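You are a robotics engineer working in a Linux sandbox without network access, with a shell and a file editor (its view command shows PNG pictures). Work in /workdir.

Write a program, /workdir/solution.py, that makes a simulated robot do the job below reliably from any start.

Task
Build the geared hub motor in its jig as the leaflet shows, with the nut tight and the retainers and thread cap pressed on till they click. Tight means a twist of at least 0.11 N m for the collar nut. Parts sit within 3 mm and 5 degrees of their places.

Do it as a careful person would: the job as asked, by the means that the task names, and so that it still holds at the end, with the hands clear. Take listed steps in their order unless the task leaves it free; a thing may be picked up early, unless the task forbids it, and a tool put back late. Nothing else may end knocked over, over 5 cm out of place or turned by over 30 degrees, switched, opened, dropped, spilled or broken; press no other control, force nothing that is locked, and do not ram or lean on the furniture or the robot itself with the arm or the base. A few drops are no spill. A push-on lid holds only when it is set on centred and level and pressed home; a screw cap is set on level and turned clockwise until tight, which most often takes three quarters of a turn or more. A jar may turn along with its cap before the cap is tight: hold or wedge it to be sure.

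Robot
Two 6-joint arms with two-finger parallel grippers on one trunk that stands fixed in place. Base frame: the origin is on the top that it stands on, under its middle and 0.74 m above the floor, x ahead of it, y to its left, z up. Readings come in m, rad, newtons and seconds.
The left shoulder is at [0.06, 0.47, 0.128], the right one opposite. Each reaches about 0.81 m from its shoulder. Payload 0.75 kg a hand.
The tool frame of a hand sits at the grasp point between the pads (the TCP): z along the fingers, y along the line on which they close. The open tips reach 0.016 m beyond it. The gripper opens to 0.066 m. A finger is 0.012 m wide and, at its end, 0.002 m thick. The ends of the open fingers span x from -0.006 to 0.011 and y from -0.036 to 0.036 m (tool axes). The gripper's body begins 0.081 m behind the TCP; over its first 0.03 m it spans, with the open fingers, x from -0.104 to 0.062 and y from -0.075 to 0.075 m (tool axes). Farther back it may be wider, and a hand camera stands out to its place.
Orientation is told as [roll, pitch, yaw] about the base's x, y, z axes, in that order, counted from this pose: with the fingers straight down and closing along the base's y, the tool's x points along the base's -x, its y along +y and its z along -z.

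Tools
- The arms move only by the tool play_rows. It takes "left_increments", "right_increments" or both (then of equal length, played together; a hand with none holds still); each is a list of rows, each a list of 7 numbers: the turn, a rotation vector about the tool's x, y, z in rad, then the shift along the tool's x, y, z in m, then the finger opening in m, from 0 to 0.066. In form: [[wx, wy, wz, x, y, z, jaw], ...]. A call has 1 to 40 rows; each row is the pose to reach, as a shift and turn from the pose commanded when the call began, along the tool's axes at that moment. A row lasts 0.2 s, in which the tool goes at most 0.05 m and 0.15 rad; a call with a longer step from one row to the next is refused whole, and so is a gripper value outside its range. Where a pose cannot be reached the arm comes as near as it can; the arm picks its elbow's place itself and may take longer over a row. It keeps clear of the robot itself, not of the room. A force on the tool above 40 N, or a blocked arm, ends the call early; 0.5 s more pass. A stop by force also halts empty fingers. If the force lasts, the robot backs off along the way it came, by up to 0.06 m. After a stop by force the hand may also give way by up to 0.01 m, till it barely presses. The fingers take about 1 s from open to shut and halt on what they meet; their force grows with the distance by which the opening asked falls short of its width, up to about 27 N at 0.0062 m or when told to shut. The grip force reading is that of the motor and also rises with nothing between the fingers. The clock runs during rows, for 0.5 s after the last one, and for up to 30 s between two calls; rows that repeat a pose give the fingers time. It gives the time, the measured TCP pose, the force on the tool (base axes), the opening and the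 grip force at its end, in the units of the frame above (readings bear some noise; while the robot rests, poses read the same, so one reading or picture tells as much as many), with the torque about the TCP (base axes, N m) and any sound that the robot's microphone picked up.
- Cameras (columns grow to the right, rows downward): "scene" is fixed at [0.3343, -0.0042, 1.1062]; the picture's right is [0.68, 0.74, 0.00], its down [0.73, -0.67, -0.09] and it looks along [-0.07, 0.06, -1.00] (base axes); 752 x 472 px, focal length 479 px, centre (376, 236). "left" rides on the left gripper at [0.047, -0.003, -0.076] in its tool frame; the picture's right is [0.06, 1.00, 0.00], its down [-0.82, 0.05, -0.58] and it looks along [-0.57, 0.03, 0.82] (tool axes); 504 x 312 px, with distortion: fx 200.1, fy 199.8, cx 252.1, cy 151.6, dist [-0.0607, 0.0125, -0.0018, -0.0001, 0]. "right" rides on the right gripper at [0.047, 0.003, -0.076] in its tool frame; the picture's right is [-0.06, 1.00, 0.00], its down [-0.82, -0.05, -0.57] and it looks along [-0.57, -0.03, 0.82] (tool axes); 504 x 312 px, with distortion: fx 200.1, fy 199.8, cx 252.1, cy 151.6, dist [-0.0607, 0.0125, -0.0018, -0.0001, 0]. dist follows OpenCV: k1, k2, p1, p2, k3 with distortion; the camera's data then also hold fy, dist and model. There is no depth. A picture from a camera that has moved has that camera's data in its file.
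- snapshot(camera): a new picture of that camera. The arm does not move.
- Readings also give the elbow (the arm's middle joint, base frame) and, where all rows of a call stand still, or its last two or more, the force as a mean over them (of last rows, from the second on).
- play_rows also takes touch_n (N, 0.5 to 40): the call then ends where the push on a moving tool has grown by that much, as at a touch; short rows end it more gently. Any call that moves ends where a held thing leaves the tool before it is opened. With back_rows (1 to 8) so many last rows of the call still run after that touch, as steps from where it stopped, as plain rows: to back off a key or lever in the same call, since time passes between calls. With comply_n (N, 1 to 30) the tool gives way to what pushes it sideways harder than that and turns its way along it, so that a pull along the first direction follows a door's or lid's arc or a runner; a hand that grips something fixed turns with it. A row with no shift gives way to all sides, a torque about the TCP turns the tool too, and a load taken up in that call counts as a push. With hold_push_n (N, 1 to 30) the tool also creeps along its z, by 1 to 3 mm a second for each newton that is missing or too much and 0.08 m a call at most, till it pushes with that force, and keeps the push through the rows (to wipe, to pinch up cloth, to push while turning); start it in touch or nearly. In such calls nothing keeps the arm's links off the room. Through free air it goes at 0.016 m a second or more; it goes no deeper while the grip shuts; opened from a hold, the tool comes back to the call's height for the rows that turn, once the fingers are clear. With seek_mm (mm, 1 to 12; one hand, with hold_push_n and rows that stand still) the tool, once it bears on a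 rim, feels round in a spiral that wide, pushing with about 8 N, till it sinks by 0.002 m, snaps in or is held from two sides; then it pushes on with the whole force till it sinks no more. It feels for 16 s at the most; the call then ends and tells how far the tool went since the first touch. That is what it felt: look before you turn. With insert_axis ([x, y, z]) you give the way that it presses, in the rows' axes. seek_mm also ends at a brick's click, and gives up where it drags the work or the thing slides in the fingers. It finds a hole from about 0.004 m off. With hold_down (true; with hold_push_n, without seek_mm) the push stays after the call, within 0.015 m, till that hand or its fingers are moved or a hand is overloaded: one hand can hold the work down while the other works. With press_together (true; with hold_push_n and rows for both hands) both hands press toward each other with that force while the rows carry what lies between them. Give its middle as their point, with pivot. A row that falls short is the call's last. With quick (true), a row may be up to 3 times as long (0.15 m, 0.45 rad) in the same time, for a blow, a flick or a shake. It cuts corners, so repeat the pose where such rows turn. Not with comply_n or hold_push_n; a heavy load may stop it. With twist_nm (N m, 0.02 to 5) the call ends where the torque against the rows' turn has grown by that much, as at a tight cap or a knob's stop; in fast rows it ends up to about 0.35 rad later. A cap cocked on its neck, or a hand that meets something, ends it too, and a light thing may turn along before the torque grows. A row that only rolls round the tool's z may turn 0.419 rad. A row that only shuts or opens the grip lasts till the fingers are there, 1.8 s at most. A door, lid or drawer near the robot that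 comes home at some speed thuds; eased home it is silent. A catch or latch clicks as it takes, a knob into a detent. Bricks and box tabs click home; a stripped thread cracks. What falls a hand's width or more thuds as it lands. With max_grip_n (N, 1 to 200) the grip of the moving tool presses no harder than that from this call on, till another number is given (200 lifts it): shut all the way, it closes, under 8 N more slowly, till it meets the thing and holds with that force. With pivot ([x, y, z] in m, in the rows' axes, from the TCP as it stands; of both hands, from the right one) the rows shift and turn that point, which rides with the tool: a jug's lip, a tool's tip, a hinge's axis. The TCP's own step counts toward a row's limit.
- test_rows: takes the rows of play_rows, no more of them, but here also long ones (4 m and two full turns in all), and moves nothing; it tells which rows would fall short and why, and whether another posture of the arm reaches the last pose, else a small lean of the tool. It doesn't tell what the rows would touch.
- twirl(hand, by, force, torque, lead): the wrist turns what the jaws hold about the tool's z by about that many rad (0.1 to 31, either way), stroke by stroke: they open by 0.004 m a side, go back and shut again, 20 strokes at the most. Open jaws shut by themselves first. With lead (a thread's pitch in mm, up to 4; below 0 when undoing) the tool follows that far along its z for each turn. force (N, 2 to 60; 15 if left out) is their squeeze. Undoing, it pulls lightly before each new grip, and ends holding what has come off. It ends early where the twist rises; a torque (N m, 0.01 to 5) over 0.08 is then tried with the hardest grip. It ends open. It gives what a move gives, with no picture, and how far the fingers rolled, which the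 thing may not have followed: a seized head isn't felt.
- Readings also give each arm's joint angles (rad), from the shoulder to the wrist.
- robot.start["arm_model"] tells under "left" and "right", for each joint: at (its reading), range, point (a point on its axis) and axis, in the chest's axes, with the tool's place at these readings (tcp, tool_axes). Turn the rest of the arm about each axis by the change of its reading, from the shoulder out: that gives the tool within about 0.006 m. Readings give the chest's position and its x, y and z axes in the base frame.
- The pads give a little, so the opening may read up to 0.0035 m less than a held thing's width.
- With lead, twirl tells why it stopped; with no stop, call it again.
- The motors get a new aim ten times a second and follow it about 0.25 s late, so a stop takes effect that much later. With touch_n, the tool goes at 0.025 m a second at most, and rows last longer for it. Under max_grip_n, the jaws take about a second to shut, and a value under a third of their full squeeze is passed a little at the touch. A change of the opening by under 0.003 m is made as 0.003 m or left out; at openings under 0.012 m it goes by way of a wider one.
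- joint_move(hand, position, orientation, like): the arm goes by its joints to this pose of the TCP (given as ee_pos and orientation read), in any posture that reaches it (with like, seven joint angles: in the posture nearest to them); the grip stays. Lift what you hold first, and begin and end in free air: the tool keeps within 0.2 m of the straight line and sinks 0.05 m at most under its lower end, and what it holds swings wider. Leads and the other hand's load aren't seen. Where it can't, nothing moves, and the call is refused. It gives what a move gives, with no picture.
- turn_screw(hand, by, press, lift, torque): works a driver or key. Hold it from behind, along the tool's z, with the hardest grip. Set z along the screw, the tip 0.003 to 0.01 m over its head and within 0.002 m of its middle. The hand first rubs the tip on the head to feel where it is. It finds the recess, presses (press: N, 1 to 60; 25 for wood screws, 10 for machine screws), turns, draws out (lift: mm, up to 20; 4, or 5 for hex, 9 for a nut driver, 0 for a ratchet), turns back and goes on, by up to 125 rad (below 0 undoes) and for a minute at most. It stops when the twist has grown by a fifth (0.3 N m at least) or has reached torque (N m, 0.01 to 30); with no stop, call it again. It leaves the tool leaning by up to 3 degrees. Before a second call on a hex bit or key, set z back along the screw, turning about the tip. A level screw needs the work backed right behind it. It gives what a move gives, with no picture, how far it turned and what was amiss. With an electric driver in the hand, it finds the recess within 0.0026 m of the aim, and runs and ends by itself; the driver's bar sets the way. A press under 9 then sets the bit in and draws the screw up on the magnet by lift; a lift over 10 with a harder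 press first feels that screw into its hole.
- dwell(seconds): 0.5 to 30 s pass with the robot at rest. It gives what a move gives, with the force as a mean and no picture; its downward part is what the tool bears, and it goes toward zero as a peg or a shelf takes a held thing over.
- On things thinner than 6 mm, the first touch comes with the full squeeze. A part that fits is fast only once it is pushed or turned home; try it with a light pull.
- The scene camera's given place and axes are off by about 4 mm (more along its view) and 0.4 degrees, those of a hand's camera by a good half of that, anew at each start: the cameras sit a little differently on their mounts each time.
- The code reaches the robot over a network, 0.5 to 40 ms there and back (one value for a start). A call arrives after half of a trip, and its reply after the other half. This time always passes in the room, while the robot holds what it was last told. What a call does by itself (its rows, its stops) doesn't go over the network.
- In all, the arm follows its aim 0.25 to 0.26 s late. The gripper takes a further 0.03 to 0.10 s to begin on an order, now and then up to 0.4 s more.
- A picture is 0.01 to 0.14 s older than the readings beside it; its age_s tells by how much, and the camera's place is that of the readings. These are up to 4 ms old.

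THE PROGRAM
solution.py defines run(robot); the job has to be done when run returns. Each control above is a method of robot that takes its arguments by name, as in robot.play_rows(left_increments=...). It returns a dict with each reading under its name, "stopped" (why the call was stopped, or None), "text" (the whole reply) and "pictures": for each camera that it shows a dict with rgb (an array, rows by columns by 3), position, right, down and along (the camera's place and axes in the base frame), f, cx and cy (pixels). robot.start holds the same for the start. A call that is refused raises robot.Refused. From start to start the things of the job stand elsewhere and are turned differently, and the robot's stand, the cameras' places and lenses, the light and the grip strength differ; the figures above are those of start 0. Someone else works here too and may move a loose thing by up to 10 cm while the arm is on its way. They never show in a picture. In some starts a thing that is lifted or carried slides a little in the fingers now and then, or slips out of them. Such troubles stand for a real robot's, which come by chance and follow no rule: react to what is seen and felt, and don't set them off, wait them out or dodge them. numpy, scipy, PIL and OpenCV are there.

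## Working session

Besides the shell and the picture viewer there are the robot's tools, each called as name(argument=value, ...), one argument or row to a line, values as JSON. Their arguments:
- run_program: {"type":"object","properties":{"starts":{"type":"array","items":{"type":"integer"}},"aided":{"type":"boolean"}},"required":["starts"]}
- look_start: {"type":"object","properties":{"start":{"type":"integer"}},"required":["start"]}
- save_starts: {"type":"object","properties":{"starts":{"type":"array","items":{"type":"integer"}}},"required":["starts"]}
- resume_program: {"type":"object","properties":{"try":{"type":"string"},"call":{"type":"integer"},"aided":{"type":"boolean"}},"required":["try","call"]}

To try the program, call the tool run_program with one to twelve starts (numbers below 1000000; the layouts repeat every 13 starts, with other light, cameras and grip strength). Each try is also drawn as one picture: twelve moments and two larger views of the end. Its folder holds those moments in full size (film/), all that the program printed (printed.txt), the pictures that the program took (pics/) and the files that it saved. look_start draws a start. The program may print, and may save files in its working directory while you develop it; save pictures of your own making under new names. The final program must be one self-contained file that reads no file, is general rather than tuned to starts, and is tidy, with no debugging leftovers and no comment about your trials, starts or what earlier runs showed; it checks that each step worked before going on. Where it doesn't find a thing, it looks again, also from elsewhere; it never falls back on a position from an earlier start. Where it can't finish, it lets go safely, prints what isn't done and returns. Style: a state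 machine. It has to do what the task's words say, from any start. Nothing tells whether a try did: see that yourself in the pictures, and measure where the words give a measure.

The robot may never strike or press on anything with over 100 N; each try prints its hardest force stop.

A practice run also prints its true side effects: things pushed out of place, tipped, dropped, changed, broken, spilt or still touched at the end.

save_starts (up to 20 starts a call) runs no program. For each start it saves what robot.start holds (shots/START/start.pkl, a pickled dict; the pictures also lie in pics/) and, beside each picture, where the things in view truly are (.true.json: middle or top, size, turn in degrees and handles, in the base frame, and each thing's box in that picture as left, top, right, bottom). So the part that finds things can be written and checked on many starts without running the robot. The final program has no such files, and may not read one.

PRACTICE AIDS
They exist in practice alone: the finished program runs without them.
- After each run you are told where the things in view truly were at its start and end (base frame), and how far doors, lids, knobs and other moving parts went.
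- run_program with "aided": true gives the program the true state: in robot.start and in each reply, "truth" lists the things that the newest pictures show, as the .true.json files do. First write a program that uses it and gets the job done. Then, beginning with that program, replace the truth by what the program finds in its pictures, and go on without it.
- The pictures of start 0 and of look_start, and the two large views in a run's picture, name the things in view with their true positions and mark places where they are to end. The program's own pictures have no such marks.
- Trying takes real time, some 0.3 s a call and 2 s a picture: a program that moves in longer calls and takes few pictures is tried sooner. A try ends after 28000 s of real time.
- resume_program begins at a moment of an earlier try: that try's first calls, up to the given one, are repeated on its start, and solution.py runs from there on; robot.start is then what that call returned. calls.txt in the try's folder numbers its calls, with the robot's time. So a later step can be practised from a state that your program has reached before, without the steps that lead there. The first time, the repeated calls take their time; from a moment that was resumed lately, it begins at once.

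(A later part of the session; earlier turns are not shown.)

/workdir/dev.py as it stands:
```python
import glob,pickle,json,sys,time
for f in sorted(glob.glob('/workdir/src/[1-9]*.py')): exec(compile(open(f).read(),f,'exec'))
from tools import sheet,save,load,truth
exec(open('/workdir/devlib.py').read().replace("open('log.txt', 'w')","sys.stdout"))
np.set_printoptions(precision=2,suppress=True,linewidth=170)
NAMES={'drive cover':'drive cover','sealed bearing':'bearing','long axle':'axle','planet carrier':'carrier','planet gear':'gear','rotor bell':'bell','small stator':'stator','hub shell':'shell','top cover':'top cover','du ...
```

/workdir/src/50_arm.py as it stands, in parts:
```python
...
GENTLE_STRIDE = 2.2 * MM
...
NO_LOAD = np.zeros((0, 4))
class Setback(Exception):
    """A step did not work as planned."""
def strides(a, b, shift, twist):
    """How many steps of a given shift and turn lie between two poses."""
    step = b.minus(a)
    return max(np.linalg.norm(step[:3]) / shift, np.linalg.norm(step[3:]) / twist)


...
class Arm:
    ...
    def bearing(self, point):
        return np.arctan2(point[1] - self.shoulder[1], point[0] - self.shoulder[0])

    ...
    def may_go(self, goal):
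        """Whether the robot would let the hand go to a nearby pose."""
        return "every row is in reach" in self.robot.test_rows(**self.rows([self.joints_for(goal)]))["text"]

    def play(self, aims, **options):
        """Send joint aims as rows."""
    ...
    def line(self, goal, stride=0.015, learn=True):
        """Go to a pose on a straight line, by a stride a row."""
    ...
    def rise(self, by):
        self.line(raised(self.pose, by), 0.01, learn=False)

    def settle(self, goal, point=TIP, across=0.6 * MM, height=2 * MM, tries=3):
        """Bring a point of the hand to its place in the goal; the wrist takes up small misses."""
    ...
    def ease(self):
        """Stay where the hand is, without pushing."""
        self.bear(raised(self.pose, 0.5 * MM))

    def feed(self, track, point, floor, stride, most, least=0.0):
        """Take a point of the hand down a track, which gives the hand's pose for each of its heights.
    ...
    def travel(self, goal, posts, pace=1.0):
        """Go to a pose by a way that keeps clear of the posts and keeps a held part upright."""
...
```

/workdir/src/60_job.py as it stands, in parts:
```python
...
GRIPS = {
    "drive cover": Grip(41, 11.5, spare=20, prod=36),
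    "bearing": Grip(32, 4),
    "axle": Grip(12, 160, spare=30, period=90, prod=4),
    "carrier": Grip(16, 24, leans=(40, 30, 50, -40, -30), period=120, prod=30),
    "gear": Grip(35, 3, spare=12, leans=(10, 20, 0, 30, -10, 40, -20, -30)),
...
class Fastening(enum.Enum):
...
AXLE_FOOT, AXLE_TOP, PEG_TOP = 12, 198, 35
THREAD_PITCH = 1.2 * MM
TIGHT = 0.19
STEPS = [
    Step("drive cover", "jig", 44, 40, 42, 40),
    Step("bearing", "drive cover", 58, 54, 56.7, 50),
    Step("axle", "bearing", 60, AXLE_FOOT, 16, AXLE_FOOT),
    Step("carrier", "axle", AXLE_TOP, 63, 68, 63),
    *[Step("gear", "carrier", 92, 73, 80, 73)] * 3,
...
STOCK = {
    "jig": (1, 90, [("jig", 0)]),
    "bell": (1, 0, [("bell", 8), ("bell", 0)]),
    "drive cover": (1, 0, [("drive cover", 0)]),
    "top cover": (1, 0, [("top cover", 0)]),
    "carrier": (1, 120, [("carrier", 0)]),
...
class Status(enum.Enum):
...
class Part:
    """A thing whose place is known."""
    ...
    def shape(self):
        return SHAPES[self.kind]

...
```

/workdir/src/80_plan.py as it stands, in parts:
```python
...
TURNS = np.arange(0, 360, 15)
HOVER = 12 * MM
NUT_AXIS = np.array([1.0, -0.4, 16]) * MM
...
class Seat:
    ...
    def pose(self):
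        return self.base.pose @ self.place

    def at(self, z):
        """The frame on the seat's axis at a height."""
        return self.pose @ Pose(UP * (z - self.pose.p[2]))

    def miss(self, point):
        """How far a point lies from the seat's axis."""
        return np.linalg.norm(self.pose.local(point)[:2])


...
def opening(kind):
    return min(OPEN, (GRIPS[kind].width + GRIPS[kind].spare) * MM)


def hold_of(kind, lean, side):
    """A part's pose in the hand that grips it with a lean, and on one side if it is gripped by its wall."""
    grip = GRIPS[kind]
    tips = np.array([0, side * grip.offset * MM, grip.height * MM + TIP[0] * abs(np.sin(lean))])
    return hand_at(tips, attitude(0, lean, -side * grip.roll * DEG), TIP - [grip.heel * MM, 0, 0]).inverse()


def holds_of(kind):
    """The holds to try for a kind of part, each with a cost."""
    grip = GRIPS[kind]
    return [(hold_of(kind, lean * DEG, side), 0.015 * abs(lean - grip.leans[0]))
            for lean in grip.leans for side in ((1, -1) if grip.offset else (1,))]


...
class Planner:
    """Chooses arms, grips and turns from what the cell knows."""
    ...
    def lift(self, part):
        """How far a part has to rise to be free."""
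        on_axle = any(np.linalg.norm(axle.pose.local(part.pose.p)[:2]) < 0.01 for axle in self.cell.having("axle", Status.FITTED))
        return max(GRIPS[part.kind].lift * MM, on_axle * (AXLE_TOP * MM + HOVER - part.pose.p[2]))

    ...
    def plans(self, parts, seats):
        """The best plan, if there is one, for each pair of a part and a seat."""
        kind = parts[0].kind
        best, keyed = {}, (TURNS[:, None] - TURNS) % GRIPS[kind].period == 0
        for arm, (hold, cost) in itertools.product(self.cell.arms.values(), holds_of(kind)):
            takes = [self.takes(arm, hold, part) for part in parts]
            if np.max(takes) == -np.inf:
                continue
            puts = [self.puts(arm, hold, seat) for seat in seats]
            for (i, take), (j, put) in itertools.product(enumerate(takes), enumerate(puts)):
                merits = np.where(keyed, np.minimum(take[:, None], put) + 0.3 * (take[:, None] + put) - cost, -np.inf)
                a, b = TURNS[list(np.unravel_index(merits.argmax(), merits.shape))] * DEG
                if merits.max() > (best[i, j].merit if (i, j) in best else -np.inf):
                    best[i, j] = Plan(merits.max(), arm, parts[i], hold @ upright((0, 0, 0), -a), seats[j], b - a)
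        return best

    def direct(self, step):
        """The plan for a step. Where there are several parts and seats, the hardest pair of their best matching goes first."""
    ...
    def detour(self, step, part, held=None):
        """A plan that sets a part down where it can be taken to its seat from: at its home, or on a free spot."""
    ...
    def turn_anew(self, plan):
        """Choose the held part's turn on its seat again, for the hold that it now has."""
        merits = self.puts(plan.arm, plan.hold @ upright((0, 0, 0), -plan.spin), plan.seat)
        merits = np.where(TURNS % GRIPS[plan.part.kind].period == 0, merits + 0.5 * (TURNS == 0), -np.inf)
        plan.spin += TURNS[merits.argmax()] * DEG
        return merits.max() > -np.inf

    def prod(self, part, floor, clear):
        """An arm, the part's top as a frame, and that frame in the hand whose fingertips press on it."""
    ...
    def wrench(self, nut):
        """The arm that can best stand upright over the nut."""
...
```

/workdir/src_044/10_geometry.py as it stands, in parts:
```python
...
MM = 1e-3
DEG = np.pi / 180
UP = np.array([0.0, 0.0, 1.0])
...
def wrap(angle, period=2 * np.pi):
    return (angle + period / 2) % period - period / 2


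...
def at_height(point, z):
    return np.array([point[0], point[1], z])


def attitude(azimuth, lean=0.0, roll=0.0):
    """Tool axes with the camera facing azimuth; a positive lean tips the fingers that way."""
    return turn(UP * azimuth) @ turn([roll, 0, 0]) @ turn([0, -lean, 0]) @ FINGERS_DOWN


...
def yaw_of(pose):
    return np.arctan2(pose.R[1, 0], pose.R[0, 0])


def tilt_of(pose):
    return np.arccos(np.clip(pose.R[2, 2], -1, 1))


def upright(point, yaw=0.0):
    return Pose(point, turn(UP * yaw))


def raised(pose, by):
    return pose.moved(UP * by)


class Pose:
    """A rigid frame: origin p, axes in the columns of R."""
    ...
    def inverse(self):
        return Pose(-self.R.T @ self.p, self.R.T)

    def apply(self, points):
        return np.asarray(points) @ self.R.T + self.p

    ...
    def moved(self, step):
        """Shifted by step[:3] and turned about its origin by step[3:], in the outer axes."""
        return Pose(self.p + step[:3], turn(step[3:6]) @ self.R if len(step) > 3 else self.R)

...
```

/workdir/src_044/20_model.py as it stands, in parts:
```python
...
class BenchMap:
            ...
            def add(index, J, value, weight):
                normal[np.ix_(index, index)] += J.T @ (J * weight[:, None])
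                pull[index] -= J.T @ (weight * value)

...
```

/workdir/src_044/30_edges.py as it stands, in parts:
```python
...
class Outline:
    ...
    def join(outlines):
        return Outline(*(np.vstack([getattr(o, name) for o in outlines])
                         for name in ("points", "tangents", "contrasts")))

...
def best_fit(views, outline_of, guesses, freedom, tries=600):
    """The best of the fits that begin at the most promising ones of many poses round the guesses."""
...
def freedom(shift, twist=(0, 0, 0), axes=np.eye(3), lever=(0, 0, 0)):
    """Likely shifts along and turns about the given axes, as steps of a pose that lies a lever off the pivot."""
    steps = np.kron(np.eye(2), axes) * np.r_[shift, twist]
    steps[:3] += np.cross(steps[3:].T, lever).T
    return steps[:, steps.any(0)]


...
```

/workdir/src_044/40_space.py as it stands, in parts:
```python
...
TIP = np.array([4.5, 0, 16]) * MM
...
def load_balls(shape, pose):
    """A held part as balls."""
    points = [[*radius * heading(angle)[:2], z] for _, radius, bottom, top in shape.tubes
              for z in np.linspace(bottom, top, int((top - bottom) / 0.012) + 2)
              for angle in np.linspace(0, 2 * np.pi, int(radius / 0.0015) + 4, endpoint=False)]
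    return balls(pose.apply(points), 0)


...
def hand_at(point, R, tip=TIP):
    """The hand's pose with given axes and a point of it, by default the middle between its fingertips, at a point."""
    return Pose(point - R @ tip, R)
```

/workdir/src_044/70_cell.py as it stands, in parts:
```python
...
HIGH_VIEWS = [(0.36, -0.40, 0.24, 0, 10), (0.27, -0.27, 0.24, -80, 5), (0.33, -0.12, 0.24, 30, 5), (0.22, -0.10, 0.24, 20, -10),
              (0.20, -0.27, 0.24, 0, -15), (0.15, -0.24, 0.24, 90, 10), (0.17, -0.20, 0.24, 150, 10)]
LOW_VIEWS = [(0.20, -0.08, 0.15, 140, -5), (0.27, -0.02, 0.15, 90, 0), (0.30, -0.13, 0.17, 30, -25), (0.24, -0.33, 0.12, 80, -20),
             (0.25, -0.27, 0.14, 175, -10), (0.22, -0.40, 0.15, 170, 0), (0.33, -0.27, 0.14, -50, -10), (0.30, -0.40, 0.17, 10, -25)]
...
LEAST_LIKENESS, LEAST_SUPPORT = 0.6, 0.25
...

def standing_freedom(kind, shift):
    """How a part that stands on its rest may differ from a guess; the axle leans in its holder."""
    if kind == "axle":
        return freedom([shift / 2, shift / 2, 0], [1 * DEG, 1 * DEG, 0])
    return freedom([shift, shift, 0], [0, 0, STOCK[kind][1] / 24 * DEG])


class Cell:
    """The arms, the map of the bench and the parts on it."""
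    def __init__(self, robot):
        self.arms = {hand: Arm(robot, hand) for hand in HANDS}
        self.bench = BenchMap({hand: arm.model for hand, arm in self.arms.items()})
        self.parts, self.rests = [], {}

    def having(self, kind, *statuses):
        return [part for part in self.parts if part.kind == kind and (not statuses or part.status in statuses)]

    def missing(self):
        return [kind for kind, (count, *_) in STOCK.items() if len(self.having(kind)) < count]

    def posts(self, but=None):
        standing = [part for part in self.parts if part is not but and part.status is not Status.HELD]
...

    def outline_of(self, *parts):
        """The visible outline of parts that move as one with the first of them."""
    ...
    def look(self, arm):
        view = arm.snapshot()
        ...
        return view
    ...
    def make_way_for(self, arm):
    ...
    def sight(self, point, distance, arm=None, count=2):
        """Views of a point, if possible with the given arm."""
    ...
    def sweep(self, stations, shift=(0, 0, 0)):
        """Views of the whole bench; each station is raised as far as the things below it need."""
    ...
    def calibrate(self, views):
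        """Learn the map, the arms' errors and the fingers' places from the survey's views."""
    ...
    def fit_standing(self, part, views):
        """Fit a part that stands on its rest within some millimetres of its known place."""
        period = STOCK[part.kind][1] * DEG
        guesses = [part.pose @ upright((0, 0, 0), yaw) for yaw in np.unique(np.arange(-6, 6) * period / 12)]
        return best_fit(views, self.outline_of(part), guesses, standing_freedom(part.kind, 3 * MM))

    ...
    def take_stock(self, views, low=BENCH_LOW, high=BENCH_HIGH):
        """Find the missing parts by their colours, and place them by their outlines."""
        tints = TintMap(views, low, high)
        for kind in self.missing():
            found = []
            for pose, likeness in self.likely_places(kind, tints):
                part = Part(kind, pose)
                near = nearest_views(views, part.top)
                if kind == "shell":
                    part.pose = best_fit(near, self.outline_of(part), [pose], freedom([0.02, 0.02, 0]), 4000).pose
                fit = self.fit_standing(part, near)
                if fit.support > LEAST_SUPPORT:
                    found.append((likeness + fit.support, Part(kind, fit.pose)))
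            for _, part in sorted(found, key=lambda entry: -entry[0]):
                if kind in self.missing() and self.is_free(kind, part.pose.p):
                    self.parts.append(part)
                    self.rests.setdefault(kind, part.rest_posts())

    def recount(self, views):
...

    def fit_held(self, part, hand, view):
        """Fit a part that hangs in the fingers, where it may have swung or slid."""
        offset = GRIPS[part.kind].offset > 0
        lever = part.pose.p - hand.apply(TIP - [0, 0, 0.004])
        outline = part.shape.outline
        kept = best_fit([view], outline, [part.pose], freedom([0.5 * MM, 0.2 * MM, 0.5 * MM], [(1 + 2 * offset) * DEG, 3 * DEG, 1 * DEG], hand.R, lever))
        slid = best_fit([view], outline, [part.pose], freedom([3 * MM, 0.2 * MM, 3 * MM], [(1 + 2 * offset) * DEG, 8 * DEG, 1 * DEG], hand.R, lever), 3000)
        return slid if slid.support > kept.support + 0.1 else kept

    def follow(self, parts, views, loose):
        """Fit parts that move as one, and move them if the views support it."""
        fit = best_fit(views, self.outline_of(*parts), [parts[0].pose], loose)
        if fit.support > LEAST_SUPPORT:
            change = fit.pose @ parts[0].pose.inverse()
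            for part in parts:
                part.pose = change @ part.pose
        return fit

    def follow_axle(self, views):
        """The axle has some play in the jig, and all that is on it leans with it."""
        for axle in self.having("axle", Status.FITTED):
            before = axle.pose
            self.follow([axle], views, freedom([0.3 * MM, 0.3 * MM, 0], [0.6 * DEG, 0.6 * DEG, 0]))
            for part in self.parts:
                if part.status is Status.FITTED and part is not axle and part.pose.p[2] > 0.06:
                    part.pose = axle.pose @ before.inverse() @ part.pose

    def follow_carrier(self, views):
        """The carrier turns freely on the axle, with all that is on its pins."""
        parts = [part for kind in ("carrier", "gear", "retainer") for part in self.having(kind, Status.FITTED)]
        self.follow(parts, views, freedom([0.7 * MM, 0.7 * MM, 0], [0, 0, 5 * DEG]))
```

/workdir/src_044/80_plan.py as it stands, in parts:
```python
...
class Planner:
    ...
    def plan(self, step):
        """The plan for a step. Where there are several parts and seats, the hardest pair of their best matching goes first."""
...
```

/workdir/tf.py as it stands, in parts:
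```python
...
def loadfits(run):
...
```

```bash
cd /workdir && python - <<'EOF'
def sub(p,a,b):
    s=open(p).read(); assert s.count(a)==1,(p,a,s.count(a)); open(p,'w').write(s.replace(a,b))
P='src/80_plan.py'
sub(P,'''def hold_of(kind, lean, side):
    """A part's pose in the hand that grips it with a lean, and on one side if it is gripped by its wall."""
    grip = GRIPS[kind]
    tips = np.array([0, side * grip.offset * MM, grip.height * MM + TIP[0] * abs(np.sin(lean))])
    return hand_at(tips, attitude(0, lean, -side * grip.roll * DEG), TIP - [grip.heel * MM, 0, 0]).inverse()


def holds_of(kind):
    """The holds to try for a kind of part, each with a cost."""
    grip = GRIPS[kind]
    return [(hold_of(kind, lean * DEG, side), 0.015 * abs(lean - grip.leans[0]))
            for lean in grip.leans for side in ((1, -1) if grip.offset else (1,))]
''','''def holds_of(part):
    """The poses in the hand to try for a part, each with a cost: by lean, and by side if it is gripped by its wall."""
    grip = GRIPS[part.kind]
    height = max(grip.height * MM, 1.2 * MM - part.pose.p[2])
    for lean, side in itertools.product(grip.leans, (1, -1) if grip.offset else (1,)):
        tips = np.array([0, side * grip.offset * MM, height + TIP[0] * abs(np.sin(lean * DEG))])
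        hand = hand_at(tips, attitude(0, lean * DEG, -side * grip.roll * DEG), TIP - [grip.heel * MM, 0, 0])
        yield hand.inverse(), 0.015 * abs(lean - grip.leans[0])
''')
sub(P,'''        kind = parts[0].kind
        best, keyed = {}, (TURNS[:, None] - TURNS) % GRIPS[kind].period == 0
        for arm, (hold, cost) in itertools.product(self.cell.arms.values(), holds_of(kind)):''','''        best, keyed = {}, (TURNS[:, None] - TURNS) % GRIPS[parts[0].kind].period == 0
        for arm, (hold, cost) in itertools.product(self.cell.arms.values(), holds_of(parts[0])):''')
P='src/70_cell.py'
sub(P,'''def standing_freedom(kind, shift):
    """How a part that stands on its rest may differ from a guess; the axle leans in its holder."""
    if kind == "axle":
        return freedom([shift / 2, shift / 2, 0], [1 * DEG, 1 * DEG, 0])
    return freedom([shift, shift, 0], [0, 0, STOCK[kind][1] / 24 * DEG])
''','''def standing_freedom(part, shift):
    """How a part that stands on its rest may differ from a guess; the axle leans in its holder."""
    if part.kind == "axle":
        return freedom([shift / 2, shift / 2, 0], [1 * DEG, 1 * DEG, 0])
    if part.status is Status.ASTRAY:
        return freedom([shift / 2] * 3, [2 * DEG, 2 * DEG, 0])
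    return freedom([shift, shift, 0], [0, 0, STOCK[part.kind][1] / 24 * DEG])


def likelier(usual, unusual):
    """The fit of the usual kind, unless the other one is clearly better."""
    return unusual if unusual.support > usual.support + 0.08 else usual
''')
sub(P,"guesses, standing_freedom(part.kind, 3 * MM))","guesses, standing_freedom(part, 3 * MM))")
sub(P,"        self.parts, self.rests = [], {}\n\n    def having","        self.parts, self.rests, self.phantoms = [], {}, []\n\n    def having")
sub(P,'''                    found.append((likeness + fit.support, Part(kind, fit.pose)))''','''                    doubt = 0.3 * sum(np.linalg.norm(fit.pose.p - point) < 0.01 for point in self.phantoms)
                    found.append((likeness + fit.support - doubt, Part(kind, fit.pose)))''')
s=open(P).read(); a=s.index("    def fit_held(self"); b=s.index("    def follow_axle(")
s=s[:a]+'''    def fit_held(self, part, hand, view):
        """Fit a part that hangs in the fingers, where it may have swung or slid."""
        lever, roll = part.pose.p - hand.apply(TIP - [0, 0, 0.004]), (3 if GRIPS[part.kind].offset else 1) * DEG
        kept = freedom([0.5 * MM, 0.2 * MM, 0.5 * MM], [roll, 3 * DEG, 1 * DEG], hand.R, lever)
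        slid = freedom([3 * MM, 0.2 * MM, 3 * MM], [roll, 10 * DEG, 1 * DEG], hand.R, lever)
        return likelier(best_fit([view], part.shape.outline, [part.pose], kept),
                        best_fit([view], part.shape.outline, [part.pose], slid, 3000))

    def fit_seated(self, part, guesses, views):
        """Fit a part that was let go on its way to its seat, where it may have caught and tilted."""
        outline, spin = self.outline_of(part), min(STOCK[part.kind][1] / 6, 5) * DEG
        tilt = 1.7 * MM / np.hypot(part.shape.radius, part.shape.height / 2)
        level = best_fit(views, outline, guesses, freedom([1 * MM, 1 * MM, 2 * MM], [1 * DEG, 1 * DEG, spin]))
        cocked = freedom([1.5 * MM, 1.5 * MM, 2.5 * MM], [tilt, tilt, spin], lever=-UP * part.shape.height / 2)
        return likelier(level, best_fit(views, outline, [level.pose, guesses[-1]], cocked, 3000))

    def follow(self, parts, views, loose, turns=(0,)):
        """Fit parts that move as one, and move them if the views support it."""
        fit = best_fit(views, self.outline_of(*parts), [parts[0].pose @ upright((0, 0, 0), angle) for angle in turns], loose)
        if fit.support > LEAST_SUPPORT:
            change = fit.pose @ parts[0].pose.inverse()
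            for part in parts:
                part.pose = change @ part.pose
        return fit

'''+s[b:]
s=s.replace('''        self.follow(parts, views, freedom([0.7 * MM, 0.7 * MM, 0], [0, 0, 5 * DEG]))''','''        self.follow(parts, views, freedom([0.7 * MM, 0.7 * MM, 0], [0, 0, 5 * DEG]), np.arange(-50, 51, 20) * DEG)''').replace("np.arange(-50, 51, 20)","np.arange(-48, 49, 16)")
open(P,'w').write(s)
EOF
cat > src/90_machine.py <<'EOF'


# ---------------------------------------------------------------- the state machine

class State(enum.Enum):
    SURVEY = enum.auto()
    CHOOSE = enum.auto()
    SEARCH = enum.auto()
    REACH = enum.auto()
    GRASP = enum.auto()
    CARRY = enum.auto()
    ALIGN = enum.auto()
    INSERT = enum.auto()
    RELEASE = enum.auto()
    CHECK = enum.auto()
    PRESS = enum.auto()
    TIGHTEN = enum.auto()
    SET_ASIDE = enum.auto()
    RECOVER = enum.auto()
    FINISH = enum.auto()


# How often a state may be entered for one step.
PATIENCE = {State.SURVEY: 3, State.SEARCH: 6, State.ALIGN: 36, State.INSERT: 22, State.PRESS: 5, State.TIGHTEN: 4}
USUAL_PATIENCE = 14
# What is tried when a part will not go in: a shift (mm) and a turn (degrees). After each round it is set aside and taken anew.
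NUDGES = [(0, 0, 0), (0, 0, 0), (1.2, 0, 5), (-1.2, 0, -5), (0, 1.2, 10), (0, -1.2, -10),
          (0, 0, 0), (0, 0, 0), (1.7, 1.7, 15), (-1.7, -1.7, -15), (1.7, -1.7, 3), (-1.7, 1.7, -3)]
ROUND = 6
LIGHT_PUSH, FIRM_PUSH, HARD_PUSH = 4.5, 13, 27
SEAT_TOLERANCE, TILT_TOLERANCE = 2.2 * MM, 4 * DEG
STROKE = 240 * DEG


class Builder:
    """Takes the steps of the leaflet in their order. Each state is a method that returns the next one."""

    def __init__(self, robot):
        self.robot = robot
        self.cell = Cell(robot)
        self.planner = Planner(self.cell)
        self.state, self.done, self.trouble, self.abandoned = State.SURVEY, 0, None, False
        self.begin_step()

    def begin_step(self):
        self.visits = dict.fromkeys(State, 0)
        self.plan, self.last_seen, self.fastened = None, None, False
        self.searches, self.nudges, self.unseen, self.height = 0, 0, 0, 0.0
        self.planner.barred.clear()
        for arm in self.cell.arms.values():
            arm.sounds.clear()

    def run(self):
        while self.state is not State.FINISH:
            self.visits[self.state] += 1
            if self.visits[self.state] > PATIENCE.get(self.state, USUAL_PATIENCE):
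                self.state = self.give_up()
                continue
            try:
                self.state = getattr(self, self.state.name.lower())()
            except (Setback, self.robot.Refused) as trouble:
                self.state, self.trouble = State.RECOVER, str(trouble)
        self.finish()

    @property
    def step(self):
        return STEPS[self.done]

    @property
    def arm(self):
        return self.plan.arm

    @property
    def part(self):
        return self.plan.part

    @property
    def seat(self):
        return self.plan.seat

    # ---- finding the parts

    def survey(self):
        """Look over the bench from above, then from lower down between the things, and learn the arms' errors on the way."""
        cell = self.cell
        shift = np.array([0.015, 0, 0.01]) * (self.visits[State.SURVEY] - 1)
        views = cell.sweep(HIGH_VIEWS, shift)
        cell.calibrate(views)
        cell.recount(views)
        if not {"axle", "bell", "shell"} & set(cell.missing()):
            views += cell.sweep(LOW_VIEWS, shift)
            cell.calibrate(views)
            cell.recount(views)
        return State.SURVEY if {"jig", "axle", "bell", "shell"} & set(cell.missing()) else State.CHOOSE

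    def choose(self):
        """Plan the next step. A part that lies astray or out of reach first goes to a better place."""
        if self.abandoned or self.done == len(STEPS):
            return State.FINISH
        step = self.step
        if step.kind in self.cell.missing():
            return State.SEARCH
        astray, loose = (self.cell.having(step.kind, status) for status in (Status.ASTRAY, Status.LOOSE))
        self.plan = (None if astray else self.planner.direct(step)) or self.planner.detour(step, (astray + loose)[0])
        if self.plan is None:
            raise Setback(f"no arm can take the {step.kind} to its seat")
        return State.REACH

    def search(self):
        """Look for a missing part: round the place where it was last seen, then all over the bench."""
        cell, point = self.cell, self.last_seen
        self.searches += 1
        if point is not None and self.searches == 1:
            cell.take_stock(cell.sight(at_height(point, 0), 0.27, count=3), point[:2] - 0.16, point[:2] + 0.16)
        else:
            cell.take_stock(cell.sweep(LOW_VIEWS if self.searches % 2 else HIGH_VIEWS, np.array([0.005, 0, 0]) * self.searches))
        return State.CHOOSE

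    def lose_part(self):
        self.trouble = f"the {self.part.kind} was not where it should be"
        self.cell.parts.remove(self.part)
        self.last_seen, self.searches, self.plan = self.part.pose.p, 0, None
        return State.SEARCH

    # ---- taking a part

    def reach(self):
        """Bring the open hand over the part, and see whether it is still there."""
        arm, part, grasp = self.arm, self.part, self.plan.grasp
        self.cell.make_way_for(arm)
        arm.jaw = opening(part.kind)
        arm.travel(grasp.moved(self.planner.lift(part) * (UP - at_height(grasp.R[:, 2], 0))), self.cell.posts())
        fit = self.cell.fit_standing(part, [self.cell.look(arm)])
        if fit.support < LEAST_SUPPORT:
            self.cell.phantoms.append(part.pose.p)
            return self.lose_part()
        part.pose = fit.pose
        if part.status is Status.LOOSE:
            part.home = upright(fit.pose.p, yaw_of(fit.pose))
        if strides(grasp, self.plan.grasp, 5 * MM, 8 * DEG) > 1:
            return State.CHOOSE
        if not arm.may_go(self.plan.grasp):
            self.planner.barred += [self.plan.grasp] * 2
            return State.CHOOSE
        return State.GRASP

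    def grasp(self):
        arm, part, grip, goal = self.arm, self.part, GRIPS[self.part.kind], self.plan.grasp
        above = raised(goal, part.shape.height - grip.height * MM + 6 * MM)
        arm.line(above)
        arm.settle(above, across=1.5 * MM, tries=2)
        arm.line(goal, 0.006)
        if arm.pose.p[2] - goal.p[2] > 4.5 * MM:
            raise Setback(f"the fingers met something on their way to the {part.kind}")
        arm.settle(goal, across=1 * MM, height=1 * MM, tries=5)
        arm.grip(0.0, grip.force)
        if not self.holding():
            raise Setback(f"the fingers did not get the {part.kind}")
        view = self.cell.look(arm)
        self.cell.follow([part], [view], standing_freedom(part, 2 * MM))
        hold = (view.pose @ arm.model.fingers).inverse() @ part.pose
        if not grip.offset:
            hold.p[1] -= hold.apply(UP * grip.height * MM)[1]
        self.plan.hold, part.status = hold, Status.HELD
        arm.line(raised(arm.pose, self.planner.lift(part)), 0.008)
        return State.CARRY

    def holding(self):
        return self.arm.jaw == 0 and abs(self.arm.width - GRIPS[self.part.kind].width * MM) < 4 * MM

    def carried(self):
        """Where the part is, as far as the hand can tell."""
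        return self.arm.pose @ self.plan.hold

    def look_at_hold(self):
        """Measure how the part sits in the fingers."""
        arm, part = self.arm, self.part
        if not self.holding():
            raise Setback(f"the {part.kind} has left the fingers")
        view = self.cell.look(arm)
        hand = view.pose @ arm.model.fingers
        part.pose = hand @ self.plan.hold
        fit = self.cell.fit_held(part, hand, view)
        if fit.support > LEAST_SUPPORT:
            part.pose, self.plan.hold = fit.pose, hand.inverse() @ fit.pose
        arm.load = load_balls(part.shape, self.plan.hold)
        return view

    # ---- fitting a part

    def carry(self):
        self.look_at_hold()
        if not self.planner.turn_anew(self.plan):
            self.trouble = f"the {self.part.kind} cannot be fitted as it is held"
            return State.SET_ASIDE
        self.height = self.seat.step.entry * MM
        self.arm.travel(self.plan.hand(self.height + HOVER), self.cell.posts(), 0.7)
        return State.ALIGN

    def nudged(self, z):
        x, y, twist = NUDGES[self.nudges % len(NUDGES)]
        return self.plan.hand(z, twist * DEG).moved(np.array([x, y, 0]) * MM)

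    def align(self):
        """Bring the part level and centred just over where it has to go in."""
        arm, view = self.arm, self.look_at_hold()
        if self.seat.base.kind == "carrier":
            self.cell.follow_carrier([view])
        near = self.nudged(self.height + 3.5 * MM)
        if tilt_of(self.seat.pose.inverse() @ self.carried()) > 4 * DEG and self.visits[State.ALIGN] % 3:
            arm.line(raised(near, 6 * MM), 0.005)
            return State.ALIGN
        arm.line(near, 0.004)
        arm.settle(near, self.plan.hold.p)
        return State.INSERT

    def insert(self):
        """Feel the part into its opening with a light push, then take it down the way that it has found."""
        arm, step, point = self.arm, self.seat.step, self.plan.hold.p
        started = (step.started + 0.1 * (self.nudges % ROUND)) * MM
        caught = max(started, self.height - 5 * MM)
        arm.feed(self.nudged, point, caught - 0.8 * MM, GENTLE_STRIDE, LIGHT_PUSH)
        reached = self.carried().p
        if reached[2] < caught:
            shift = reached - self.nudged(reached[2]).apply(point)
            stride = 8 * MM if caught - step.let_go * MM > 0.01 else GENTLE_STRIDE
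            arm.feed(lambda z: self.nudged(z).moved(shift), point, step.let_go * MM, stride, FIRM_PUSH)
        z = self.carried().p[2]
        if z < started:
            return State.RELEASE
        self.trouble = f"the {step.kind} would not go in"
        self.height = min(z, step.entry * MM)
        arm.line(self.nudged(self.height + 9 * MM), 0.004, learn=False)
        return self.try_again(State.ALIGN)

    def try_again(self, state):
        self.nudges += 1
        return state if self.nudges % ROUND else State.SET_ASIDE

    def release(self):
        arm, part, seat = self.arm, self.part, self.seat
        part.pose, part.status, arm.load = self.carried(), Status.FITTED, NO_LOAD
        if seat.step.base == "bench":
            part.pose, part.status = upright(at_height(part.pose.p, seat.pose.p[2]), yaw_of(part.pose)), Status.LOOSE
        self.unseen = 0
        arm.ease()
        arm.grip(opening(part.kind))
        arm.line(self.plan.hand(seat.step.entry * MM + HOVER), 0.012, learn=False)
        return State.CHECK if part.status is Status.FITTED else State.CHOOSE

    def look_at_work(self, with_axle_top):
        """Views of the part that was put on last; the axle and the carrier are followed in them."""
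        cell, part, seat = self.cell, self.part, self.seat
        top = seat.pose.p[2] + part.shape.height if part.kind == "shell" else part.top[2]
        highest = max(top, AXLE_TOP * MM * with_axle_top)
        middle = at_height(cell.having("jig")[0].pose.p, (top + highest) / 2)
        views = cell.sight(middle, 0.135 + highest - middle[2], self.arm, 2 + 2 * self.unseen)
        if part.kind != "axle":
            cell.follow_axle(views)
        if seat.base.kind == "carrier":
            cell.follow_carrier(views)
        return views

    def check(self):
        """See how the part sits, and what it still needs."""
        step, part, seat = self.step, self.part, self.seat
        self.fastened |= any("snap" in sound for arm in self.cell.arms.values() for sound in arm.sounds)
        secured = self.fastened or step.fastening is Fastening.NONE
        left_at, yaw = max(part.pose.p[2], step.seat * MM), yaw_of(part.pose)
        views = self.look_at_work(secured and any(later.base == "axle" for later in STEPS[self.done + 1:][:1]))
        heights = np.linspace(step.seat * MM, left_at, int((left_at - step.seat * MM) / 0.005 + 1.7))
        fit = self.cell.fit_seated(part, [seat.at(z) @ upright((0, 0, 0), yaw - yaw_of(seat.pose)) for z in heights], views)
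        if fit.support < LEAST_SUPPORT:
            self.unseen += 1
            return State.CHECK if self.unseen < 2 else self.lose_part()
        part.pose, self.trouble = fit.pose, f"the {part.kind} would not go home"
        tilt = tilt_of(fit.pose) - 0.6 * MM / part.shape.radius
        if not self.fastened and (seat.miss(fit.pose.p) > 4 * MM or tilt > TILT_TOLERANCE):
            part.status = Status.ASTRAY
            return State.CHOOSE
        if step.fastening is Fastening.THREAD and not secured:
            return State.TIGHTEN
        if not secured or fit.pose.p[2] > step.seat * MM + SEAT_TOLERANCE:
            return State.PRESS
        home = at_height(fit.pose.p, step.seat * MM)
        part.pose = Pose(home, fit.pose.R) if part.kind == "axle" else upright(home, yaw_of(fit.pose))
        self.done, self.trouble = self.done + 1, None
        self.begin_step()
        return State.CHOOSE

    def press(self):
        """Push the part home with the fingertips."""
        step, part = self.step, self.part
        top, floor = part.top, step.seat * MM + part.shape.height
        clear = max(top[2] + 0.015, step.entry * MM + HOVER)
        arm, hold = self.planner.prod(part, floor, clear)

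        def track(z):
            return Pose(at_height(top, z)) @ hold.inverse()

        self.plan.arm = arm
        self.cell.make_way_for(arm)
        arm.jaw = GRIPS[part.kind].prod * MM
        arm.travel(track(clear), self.cell.posts())
        self.cell.look(arm)
        arm.line(track(top[2] + 4 * MM), 0.005)
        arm.settle(track(top[2] + 4 * MM), hold.p)
        most = HARD_PUSH + 3 * (self.visits[State.PRESS] > 1)
        arm.feed(track, hold.p, floor, 4 * MM, most, most if step.fastening is Fastening.CLICK else FIRM_PUSH)
        part.pose = raised(part.pose, min(arm.pose.apply(hold.p)[2] - top[2], 0))
        arm.ease()
        arm.line(track(clear), 0.012, learn=False)
        return State.CHECK

    def tighten(self):
        """Turn the nut down stroke by stroke with an upright hand, until the twist says that it is tight."""
        nut, seat = self.part, self.step.seat * MM
        arm = self.plan.arm = self.planner.wrench(nut)
        self.cell.make_way_for(arm)
        arm.jaw = opening("nut")
        azimuth = arm.bearing(nut.top) + STROKE / 2
        azimuth += wrap(yaw_of(nut.pose) - azimuth, 60 * DEG)
        arm.travel(hand_at(at_height(nut.top, AXLE_TOP * MM + 0.016), attitude(azimuth), NUT_AXIS), self.cell.posts())
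        self.cell.follow([nut], [self.cell.look(arm)], freedom([1 * MM, 1 * MM, 0.5 * MM], [0, 0, 12 * DEG]))
        azimuth += wrap(yaw_of(nut.pose) - azimuth, 60 * DEG)
        for stroke in range(13):
            goal = hand_at(nut.pose.p + UP * 5.5 * MM, attitude(azimuth), NUT_AXIS)
            if stroke == 0:
                arm.line(goal, 0.005)
            arm.settle(goal, NUT_AXIS, across=1 * MM, height=1.2 * MM)
            arm.grip(0.0)
            if not self.holding():
                raise Setback("the fingers did not get the nut by its flats")
            turned = self.stroke(nut.pose.p[2] - seat > 3 * MM)
            z = max(seat, nut.pose.p[2] - THREAD_PITCH * turned / (2 * np.pi))
            nut.pose = upright(at_height(nut.pose.p, z), yaw_of(nut.pose) - turned)
            arm.grip(opening("nut"))
            if self.fastened:
                break
            azimuth += wrap(yaw_of(nut.pose) - azimuth, 60 * DEG)
            arm.spin(-turned)
        arm.rise(0.035)
        return State.CHECK

    def stroke(self, running_free):
        """One clockwise stroke; the steps get shorter as the twist grows."""
        arm, turned, twist = self.arm, 0.0, 0.0
        while turned < STROKE - 1 * DEG or twist > 0.1 and turned < STROKE + 30 * DEG:
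            by = (6 if twist > 0.1 else 120 if running_free else 20) * DEG
            arm.spin(by)
            turned, twist = turned + by, arm.torque[2]
            if twist > TIGHT:
                arm.play([arm.aim] * 4)
                if arm.torque[2] > TIGHT - 0.02:
                    self.fastened = True
                    arm.spin(-2 * DEG)
                    break
        return turned

    # ---- when something goes wrong

    def guided(self):
        """Whether the held part is on the way into its seat."""
        point = self.carried().p
        return self.seat.miss(point) < 6 * MM and point[2] < self.seat.step.entry * MM + 2 * HOVER

    def set_aside(self):
        """Take the held part to the bench, which sets it level again."""
        if self.guided():
            self.arm.line(self.plan.hand(self.seat.step.entry * MM + HOVER), 0.008, learn=False)
        self.part.pose = self.carried()
        self.plan = self.planner.detour(self.step, self.part, self.plan) or self.plan
        return State.CARRY

    def recover(self):
        """Back off, and go on from what the hand has."""
        if self.plan is None:
            return State.CHOOSE if self.cell.having("jig") else State.SURVEY
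        arm, part = self.arm, self.part
        if part.status is not Status.HELD:
            if arm.jaw == 0 and arm.width > 2 * MM:
                arm.grip(opening(part.kind))
            arm.rise(0.03)
            return State.CHECK if part.status is Status.FITTED else State.CHOOSE
        part.pose, guided = self.carried(), self.guided()
        if self.holding():
            self.height = min(part.pose.p[2], self.seat.step.entry * MM)
            arm.rise(0.01)
            return self.try_again(State.ALIGN if guided else State.CARRY)
        if guided:
            return State.RELEASE
        arm.load = NO_LOAD
        arm.rise(0.02)
        return self.lose_part()

    def give_up(self):
        """End the work; a part that is still held is first taken to the bench."""
        self.trouble = self.trouble or f"too many tries to {self.state.name.lower()}"
        if self.abandoned or not self.cell.having(self.step.kind, Status.HELD):
            return State.FINISH
        self.abandoned, self.visits = True, dict.fromkeys(State, 0)
        return State.SET_ASIDE

    def let_go(self):
        """Lower the held part until it bears on something, and open the hand."""
        arm, start = self.arm, self.carried()
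        arm.feed(lambda z: raised(start, z - start.p[2]) @ self.plan.hold.inverse(), self.plan.hold.p, 0.0, 6 * MM, LIGHT_PUSH)
        self.part.pose, self.part.status, arm.load = self.carried(), Status.ASTRAY, NO_LOAD
        arm.ease()
        arm.grip(opening(self.part.kind))
        arm.rise(0.04)

    def finish(self):
        """Clear the hands away, and say what is not done."""
        chores = [functools.partial(self.cell.park, arm) for arm in sorted(self.cell.arms.values(), key=lambda arm: abs(arm.pose.p[1]))]
        for chore in [self.let_go] * any(part.status is Status.HELD for part in self.cell.parts) + chores:
            try:
                chore()
            except (Setback, self.robot.Refused) as trouble:
                print(f"While clearing the hands away, {trouble}.")
        if self.done < len(STEPS):
            print(f"Stopped: {self.trouble}. Not fitted: {', '.join(step.kind for step in STEPS[self.done:])}.")
        else:
            print("The hub motor is built.")


def run(robot):
    Builder(robot).run()
EOF
cat > t33.py <<'EOF'
import sys; args=sys.argv[1:]; sys.argv=['x','']
from tf import *
class C(Cell):
    def __init__(s): s.parts=[]
c=C(); _l=likelier; last=[]
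def likelier(a,b): last[:]=[a,b]; return _l(a,b)
import dev; dev.likelier=likelier
for run in args:
    F,V=loadfits(run); seen=set()
    for f in F:
        k=f['kind']; key=(k,tuple(f['views']))
        if key in seen or STEPS[f['step']].kind!=k: continue
        seen.add(key); vs=[V[n] for n in f['views']]; p=Part(k,f['guess']); t=time.time()
        if f['state']=='CHECK': c.fit_seated(p,[upright(at_height(f['guess'].p,STEPS[f['step']].seat*MM),yaw_of(f['guess'])),f['guess']],vs)
        elif f['state'] in('CARRY','ALIGN') and (run[:3]!='045' or f['views'][0]%4==0): c.fit_held(p,f['hand'],vs[0])
        else: continue
        print(run[2:],f['views'][0],f['state'],k,*['| s%.2f z%.1f d%.1f tilt %.1f'%(x.support,x.pose.p[2]*1e3,np.linalg.norm(x.pose.p-p.pose.p)*1e3,tilt_of(x.pose)/DEG) for x in last],'WIDE'*int(_l(*last) is last[1]),f['truth'] and k!='retainer' and f['truth']['tilt'],'%.1fs'%(time.time()-t))
EOF
OMP_NUM_THREADS=1 python t33.py 044_start0 044_start4 044_start9 045_start0
```

```text
4_start0 76 CARRY drive cover | s0.87 z33.3 d0.1 tilt 0.4 | s0.87 z33.4 d0.1 tilt 0.4  0 0.1s
4_start0 79 ALIGN drive cover | s0.85 z55.2 d0.2 tilt 0.6 | s0.85 z55.2 d0.2 tilt 0.6  1 0.1s
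4_start0 89 CHECK drive cover | s0.76 z40.2 d0.6 tilt 0.1 | s0.75 z40.2 d0.6 tilt 0.1  0 0.4s
4_start0 103 CARRY bearing | s0.90 z40.0 d0.2 tilt 0.4 | s0.90 z39.8 d0.3 tilt 0.2  0 0.1s
4_start0 106 ALIGN bearing | s0.80 z70.3 d0.2 tilt 0.5 | s0.81 z70.0 d0.5 tilt 0.2  0 0.1s
4_start0 117 CHECK bearing | s0.90 z55.8 d1.3 tilt 0.5 | s0.91 z55.8 d1.3 tilt 1.0  0 0.3s
4_start0 132 CHECK bearing | s0.98 z49.8 d1.1 tilt 0.4 | s0.98 z49.9 d1.2 tilt 0.6  0 0.3s
4_start0 147 CARRY axle | s0.89 z45.3 d2.1 tilt 0.2 | s0.90 z44.9 d2.0 tilt 0.3  0 0.1s
4_start0 150 ALIGN axle | s0.85 z66.5 d0.4 tilt 0.8 | s0.88 z65.8 d1.0 tilt 0.9  1 0.1s
4_start0 167 CHECK axle | s0.82 z11.8 d0.8 tilt 0.1 | s0.83 z11.8 d0.8 tilt 0.1  0 0.5s
4_start0 178 CARRY carrier | s0.72 z37.3 d0.5 tilt 0.2 | s0.73 z37.2 d0.7 tilt 0.2  0 0.1s
4_start0 181 ALIGN carrier | s0.64 z203.9 d2.9 tilt 1.3 | s0.67 z203.6 d3.1 tilt 1.2  1 0.1s
4_start0 206 CHECK carrier | s0.70 z62.9 d0.2 tilt 1.1 | s0.69 z62.9 d0.3 tilt 1.0  1 0.4s
4_start0 218 CARRY gear | s0.95 z41.9 d0.3 tilt 1.6 | s0.95 z41.7 d0.5 tilt 0.9  0 0.1s
4_start0 222 ALIGN gear | s0.87 z104.2 d0.2 tilt 0.5 | s0.87 z104.1 d0.2 tilt 0.3  1 0.1s
4_start0 234 CHECK gear | s0.86 z73.1 d0.4 tilt 0.2 | s0.88 z73.1 d0.5 tilt 0.6  0 0.3s
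4_start0 248 CARRY gear | s0.77 z39.8 d0.2 tilt 0.2 | s0.77 z39.5 d0.8 tilt 0.4  0 0.1s
4_start0 252 ALIGN gear | s0.92 z98.2 d0.4 tilt 1.3 | s0.92 z97.9 d0.6 tilt 1.0  1 0.1s
4_start0 267 CHECK gear | s0.71 z73.3 d0.3 tilt 1.0 | s0.72 z73.3 d0.5 tilt 1.5  0 0.4s
4_start0 284 CARRY gear | s0.81 z39.9 d0.2 tilt 0.2 | s0.80 z39.7 d0.7 tilt 0.4  0 0.1s
4_start0 288 ALIGN gear | s0.81 z99.5 d0.3 tilt 1.8 | s0.81 z99.3 d0.5 tilt 1.6  2 0.1s
4_start0 301 CHECK gear | s0.67 z73.0 d0.3 tilt 0.4 | s0.68 z72.9 d0.5 tilt 1.1  0 0.4s
4_start0 313 CARRY retainer | s0.62 z37.6 d0.3 tilt 0.5 | s0.95 z40.3 d2.8 tilt 32.2 WIDE False 0.1s
4_start0 316 ALIGN retainer | s0.63 z103.1 d0.2 tilt 0.3 | s0.95 z105.3 d2.1 tilt 31.4 WIDE False 0.1s
4_start0 331 CHECK retainer | s0.93 z86.2 d0.7 tilt 0.7 | s0.91 z86.1 d0.7 tilt 0.9  False 0.3s
4_start0 348 CHECK retainer | s0.92 z84.3 d1.2 tilt 0.4 | s0.93 z84.5 d1.1 tilt 1.4  False 0.3s
4_start0 365 CHECK retainer | s0.90 z84.7 d4.6 tilt 1.0 | s0.90 z84.6 d4.8 tilt 1.3  False 0.3s
4_start0 382 CARRY retainer | s0.59 z37.6 d0.2 tilt 0.7 | s0.87 z40.8 d3.5 tilt 29.1 WIDE False 0.1s
4_start0 385 ALIGN retainer | s0.56 z102.1 d0.2 tilt 1.5 | s0.91 z104.8 d2.8 tilt 31.2 WIDE False 0.1s
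4_start0 396 CHECK retainer | s0.44 z86.7 d2.9 tilt 0.1 | s0.51 z86.5 d4.3 tilt 20.0  False 0.3s
4_start0 413 CHECK retainer | s0.00 z84.5 d0.0 tilt 0.0 | s0.00 z84.5 d0.0 tilt 0.0  False 0.3s
4_start4 75 CARRY drive cover | s0.85 z36.9 d0.1 tilt 0.1 | s0.85 z36.9 d0.1 tilt 0.1  0 0.1s
4_start4 78 ALIGN drive cover | s0.87 z55.7 d0.1 tilt 0.2 | s0.87 z55.7 d0.1 tilt 0.2  0 0.1s
4_start4 88 CHECK drive cover | s0.75 z40.4 d0.3 tilt 0.1 | s0.75 z40.4 d0.3 tilt 0.2  0 0.3s
4_start4 99 CARRY bearing | s0.87 z40.8 d0.2 tilt 0.6 | s0.87 z40.6 d0.5 tilt 0.1  0 0.1s
4_start4 102 ALIGN bearing | s0.77 z70.2 d0.3 tilt 0.3 | s0.78 z69.7 d0.9 tilt 0.6  1 0.1s
4_start4 116 CHECK bearing | s0.70 z52.8 d2.8 tilt 3.8 | s0.89 z52.8 d2.8 tilt 8.9 WIDE 11 0.3s
4_start4 133 CHECK bearing | s0.72 z52.8 d0.4 tilt 3.5 | s0.89 z52.6 d0.8 tilt 8.7 WIDE 11 0.3s
4_start4 155 CHECK bearing | s0.76 z52.8 d0.3 tilt 3.7 | s0.93 z52.6 d0.5 tilt 8.4 WIDE 11 0.3s
4_start4 179 CHECK bearing | s0.78 z52.8 d0.7 tilt 4.4 | s0.94 z52.8 d0.9 tilt 8.5 WIDE 11 0.3s
4_start4 201 CHECK bearing | s0.74 z52.9 d0.5 tilt 3.9 | s0.91 z52.8 d0.7 tilt 8.8 WIDE 11 0.3s
4_start9 80 CARRY drive cover | s0.82 z38.6 d0.3 tilt 0.2 | s0.83 z38.6 d0.3 tilt 0.2  0 0.1s
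4_start9 83 ALIGN drive cover | s0.87 z56.4 d0.1 tilt 0.2 | s0.87 z56.5 d0.1 tilt 0.2  0 0.1s
4_start9 93 CHECK drive cover | s0.84 z40.2 d0.8 tilt 0.1 | s0.84 z40.2 d0.8 tilt 0.1  0 0.4s
4_start9 106 CARRY bearing | s0.93 z37.3 d0.1 tilt 1.0 | s0.93 z37.2 d0.3 tilt 0.9  1 0.1s
4_start9 109 ALIGN bearing | s0.74 z69.4 d0.2 tilt 0.3 | s0.75 z69.2 d0.5 tilt 0.2  1 0.1s
4_start9 123 CHECK bearing | s0.80 z52.6 d2.7 tilt 4.8 | s0.94 z52.6 d2.7 tilt 8.7 WIDE 11 0.3s
4_start9 139 CHECK bearing | s0.73 z52.7 d2.0 tilt 4.2 | s0.91 z52.7 d2.1 tilt 9.3 WIDE 11 0.3s
4_start9 158 CHECK bearing | s0.72 z52.8 d1.1 tilt 4.1 | s0.90 z52.8 d1.1 tilt 8.7 WIDE 11 0.3s
4_start9 175 CHECK bearing | s0.76 z52.7 d0.5 tilt 4.3 | s0.93 z52.7 d0.6 tilt 9.1 WIDE 11 0.3s
4_start9 192 CHECK bearing | s0.75 z52.7 d1.1 tilt 4.8 | s0.93 z52.6 d1.3 tilt 8.9 WIDE 11 0.3s
5_start0 380 CARRY retainer | s0.59 z37.6 d0.2 tilt 0.5 | s0.87 z40.6 d3.2 tilt 30.1 WIDE False 0.1s
5_start0 392 ALIGN retainer | s0.59 z105.5 d0.3 tilt 2.0 | s0.82 z108.5 d3.1 tilt 31.3 WIDE False 0.1s
5_start0 412 ALIGN retainer | s0.56 z106.8 d0.2 tilt 1.4 | s0.83 z109.6 d3.0 tilt 29.5 WIDE False 0.1s
5_start0 440 ALIGN retainer | s0.60 z103.0 d0.3 tilt 1.7 | s0.87 z106.0 d3.2 tilt 30.9 WIDE False 0.1s
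5_start0 452 ALIGN retainer | s0.59 z108.6 d0.4 tilt 2.1 | s0.75 z112.4 d4.1 tilt 30.0 WIDE False 0.1s
5_start0 492 CARRY retainer | s0.58 z39.3 d0.2 tilt 0.6 | s0.96 z42.7 d4.1 tilt 27.9 WIDE False 0.1s
5_start0 596 CARRY retainer | s0.59 z39.4 d0.3 tilt 0.7 | s0.96 z42.7 d3.6 tilt 30.6 WIDE False 0.1s
5_start0 620 ALIGN retainer | s0.60 z106.4 d0.4 tilt 1.8 | s0.91 z109.6 d3.6 tilt 30.0 WIDE False 0.1s
5_start0 648 CARRY retainer | s0.57 z40.5 d0.2 tilt 0.2 | s0.91 z43.6 d3.5 tilt 29.2 WIDE False 0.1s
```

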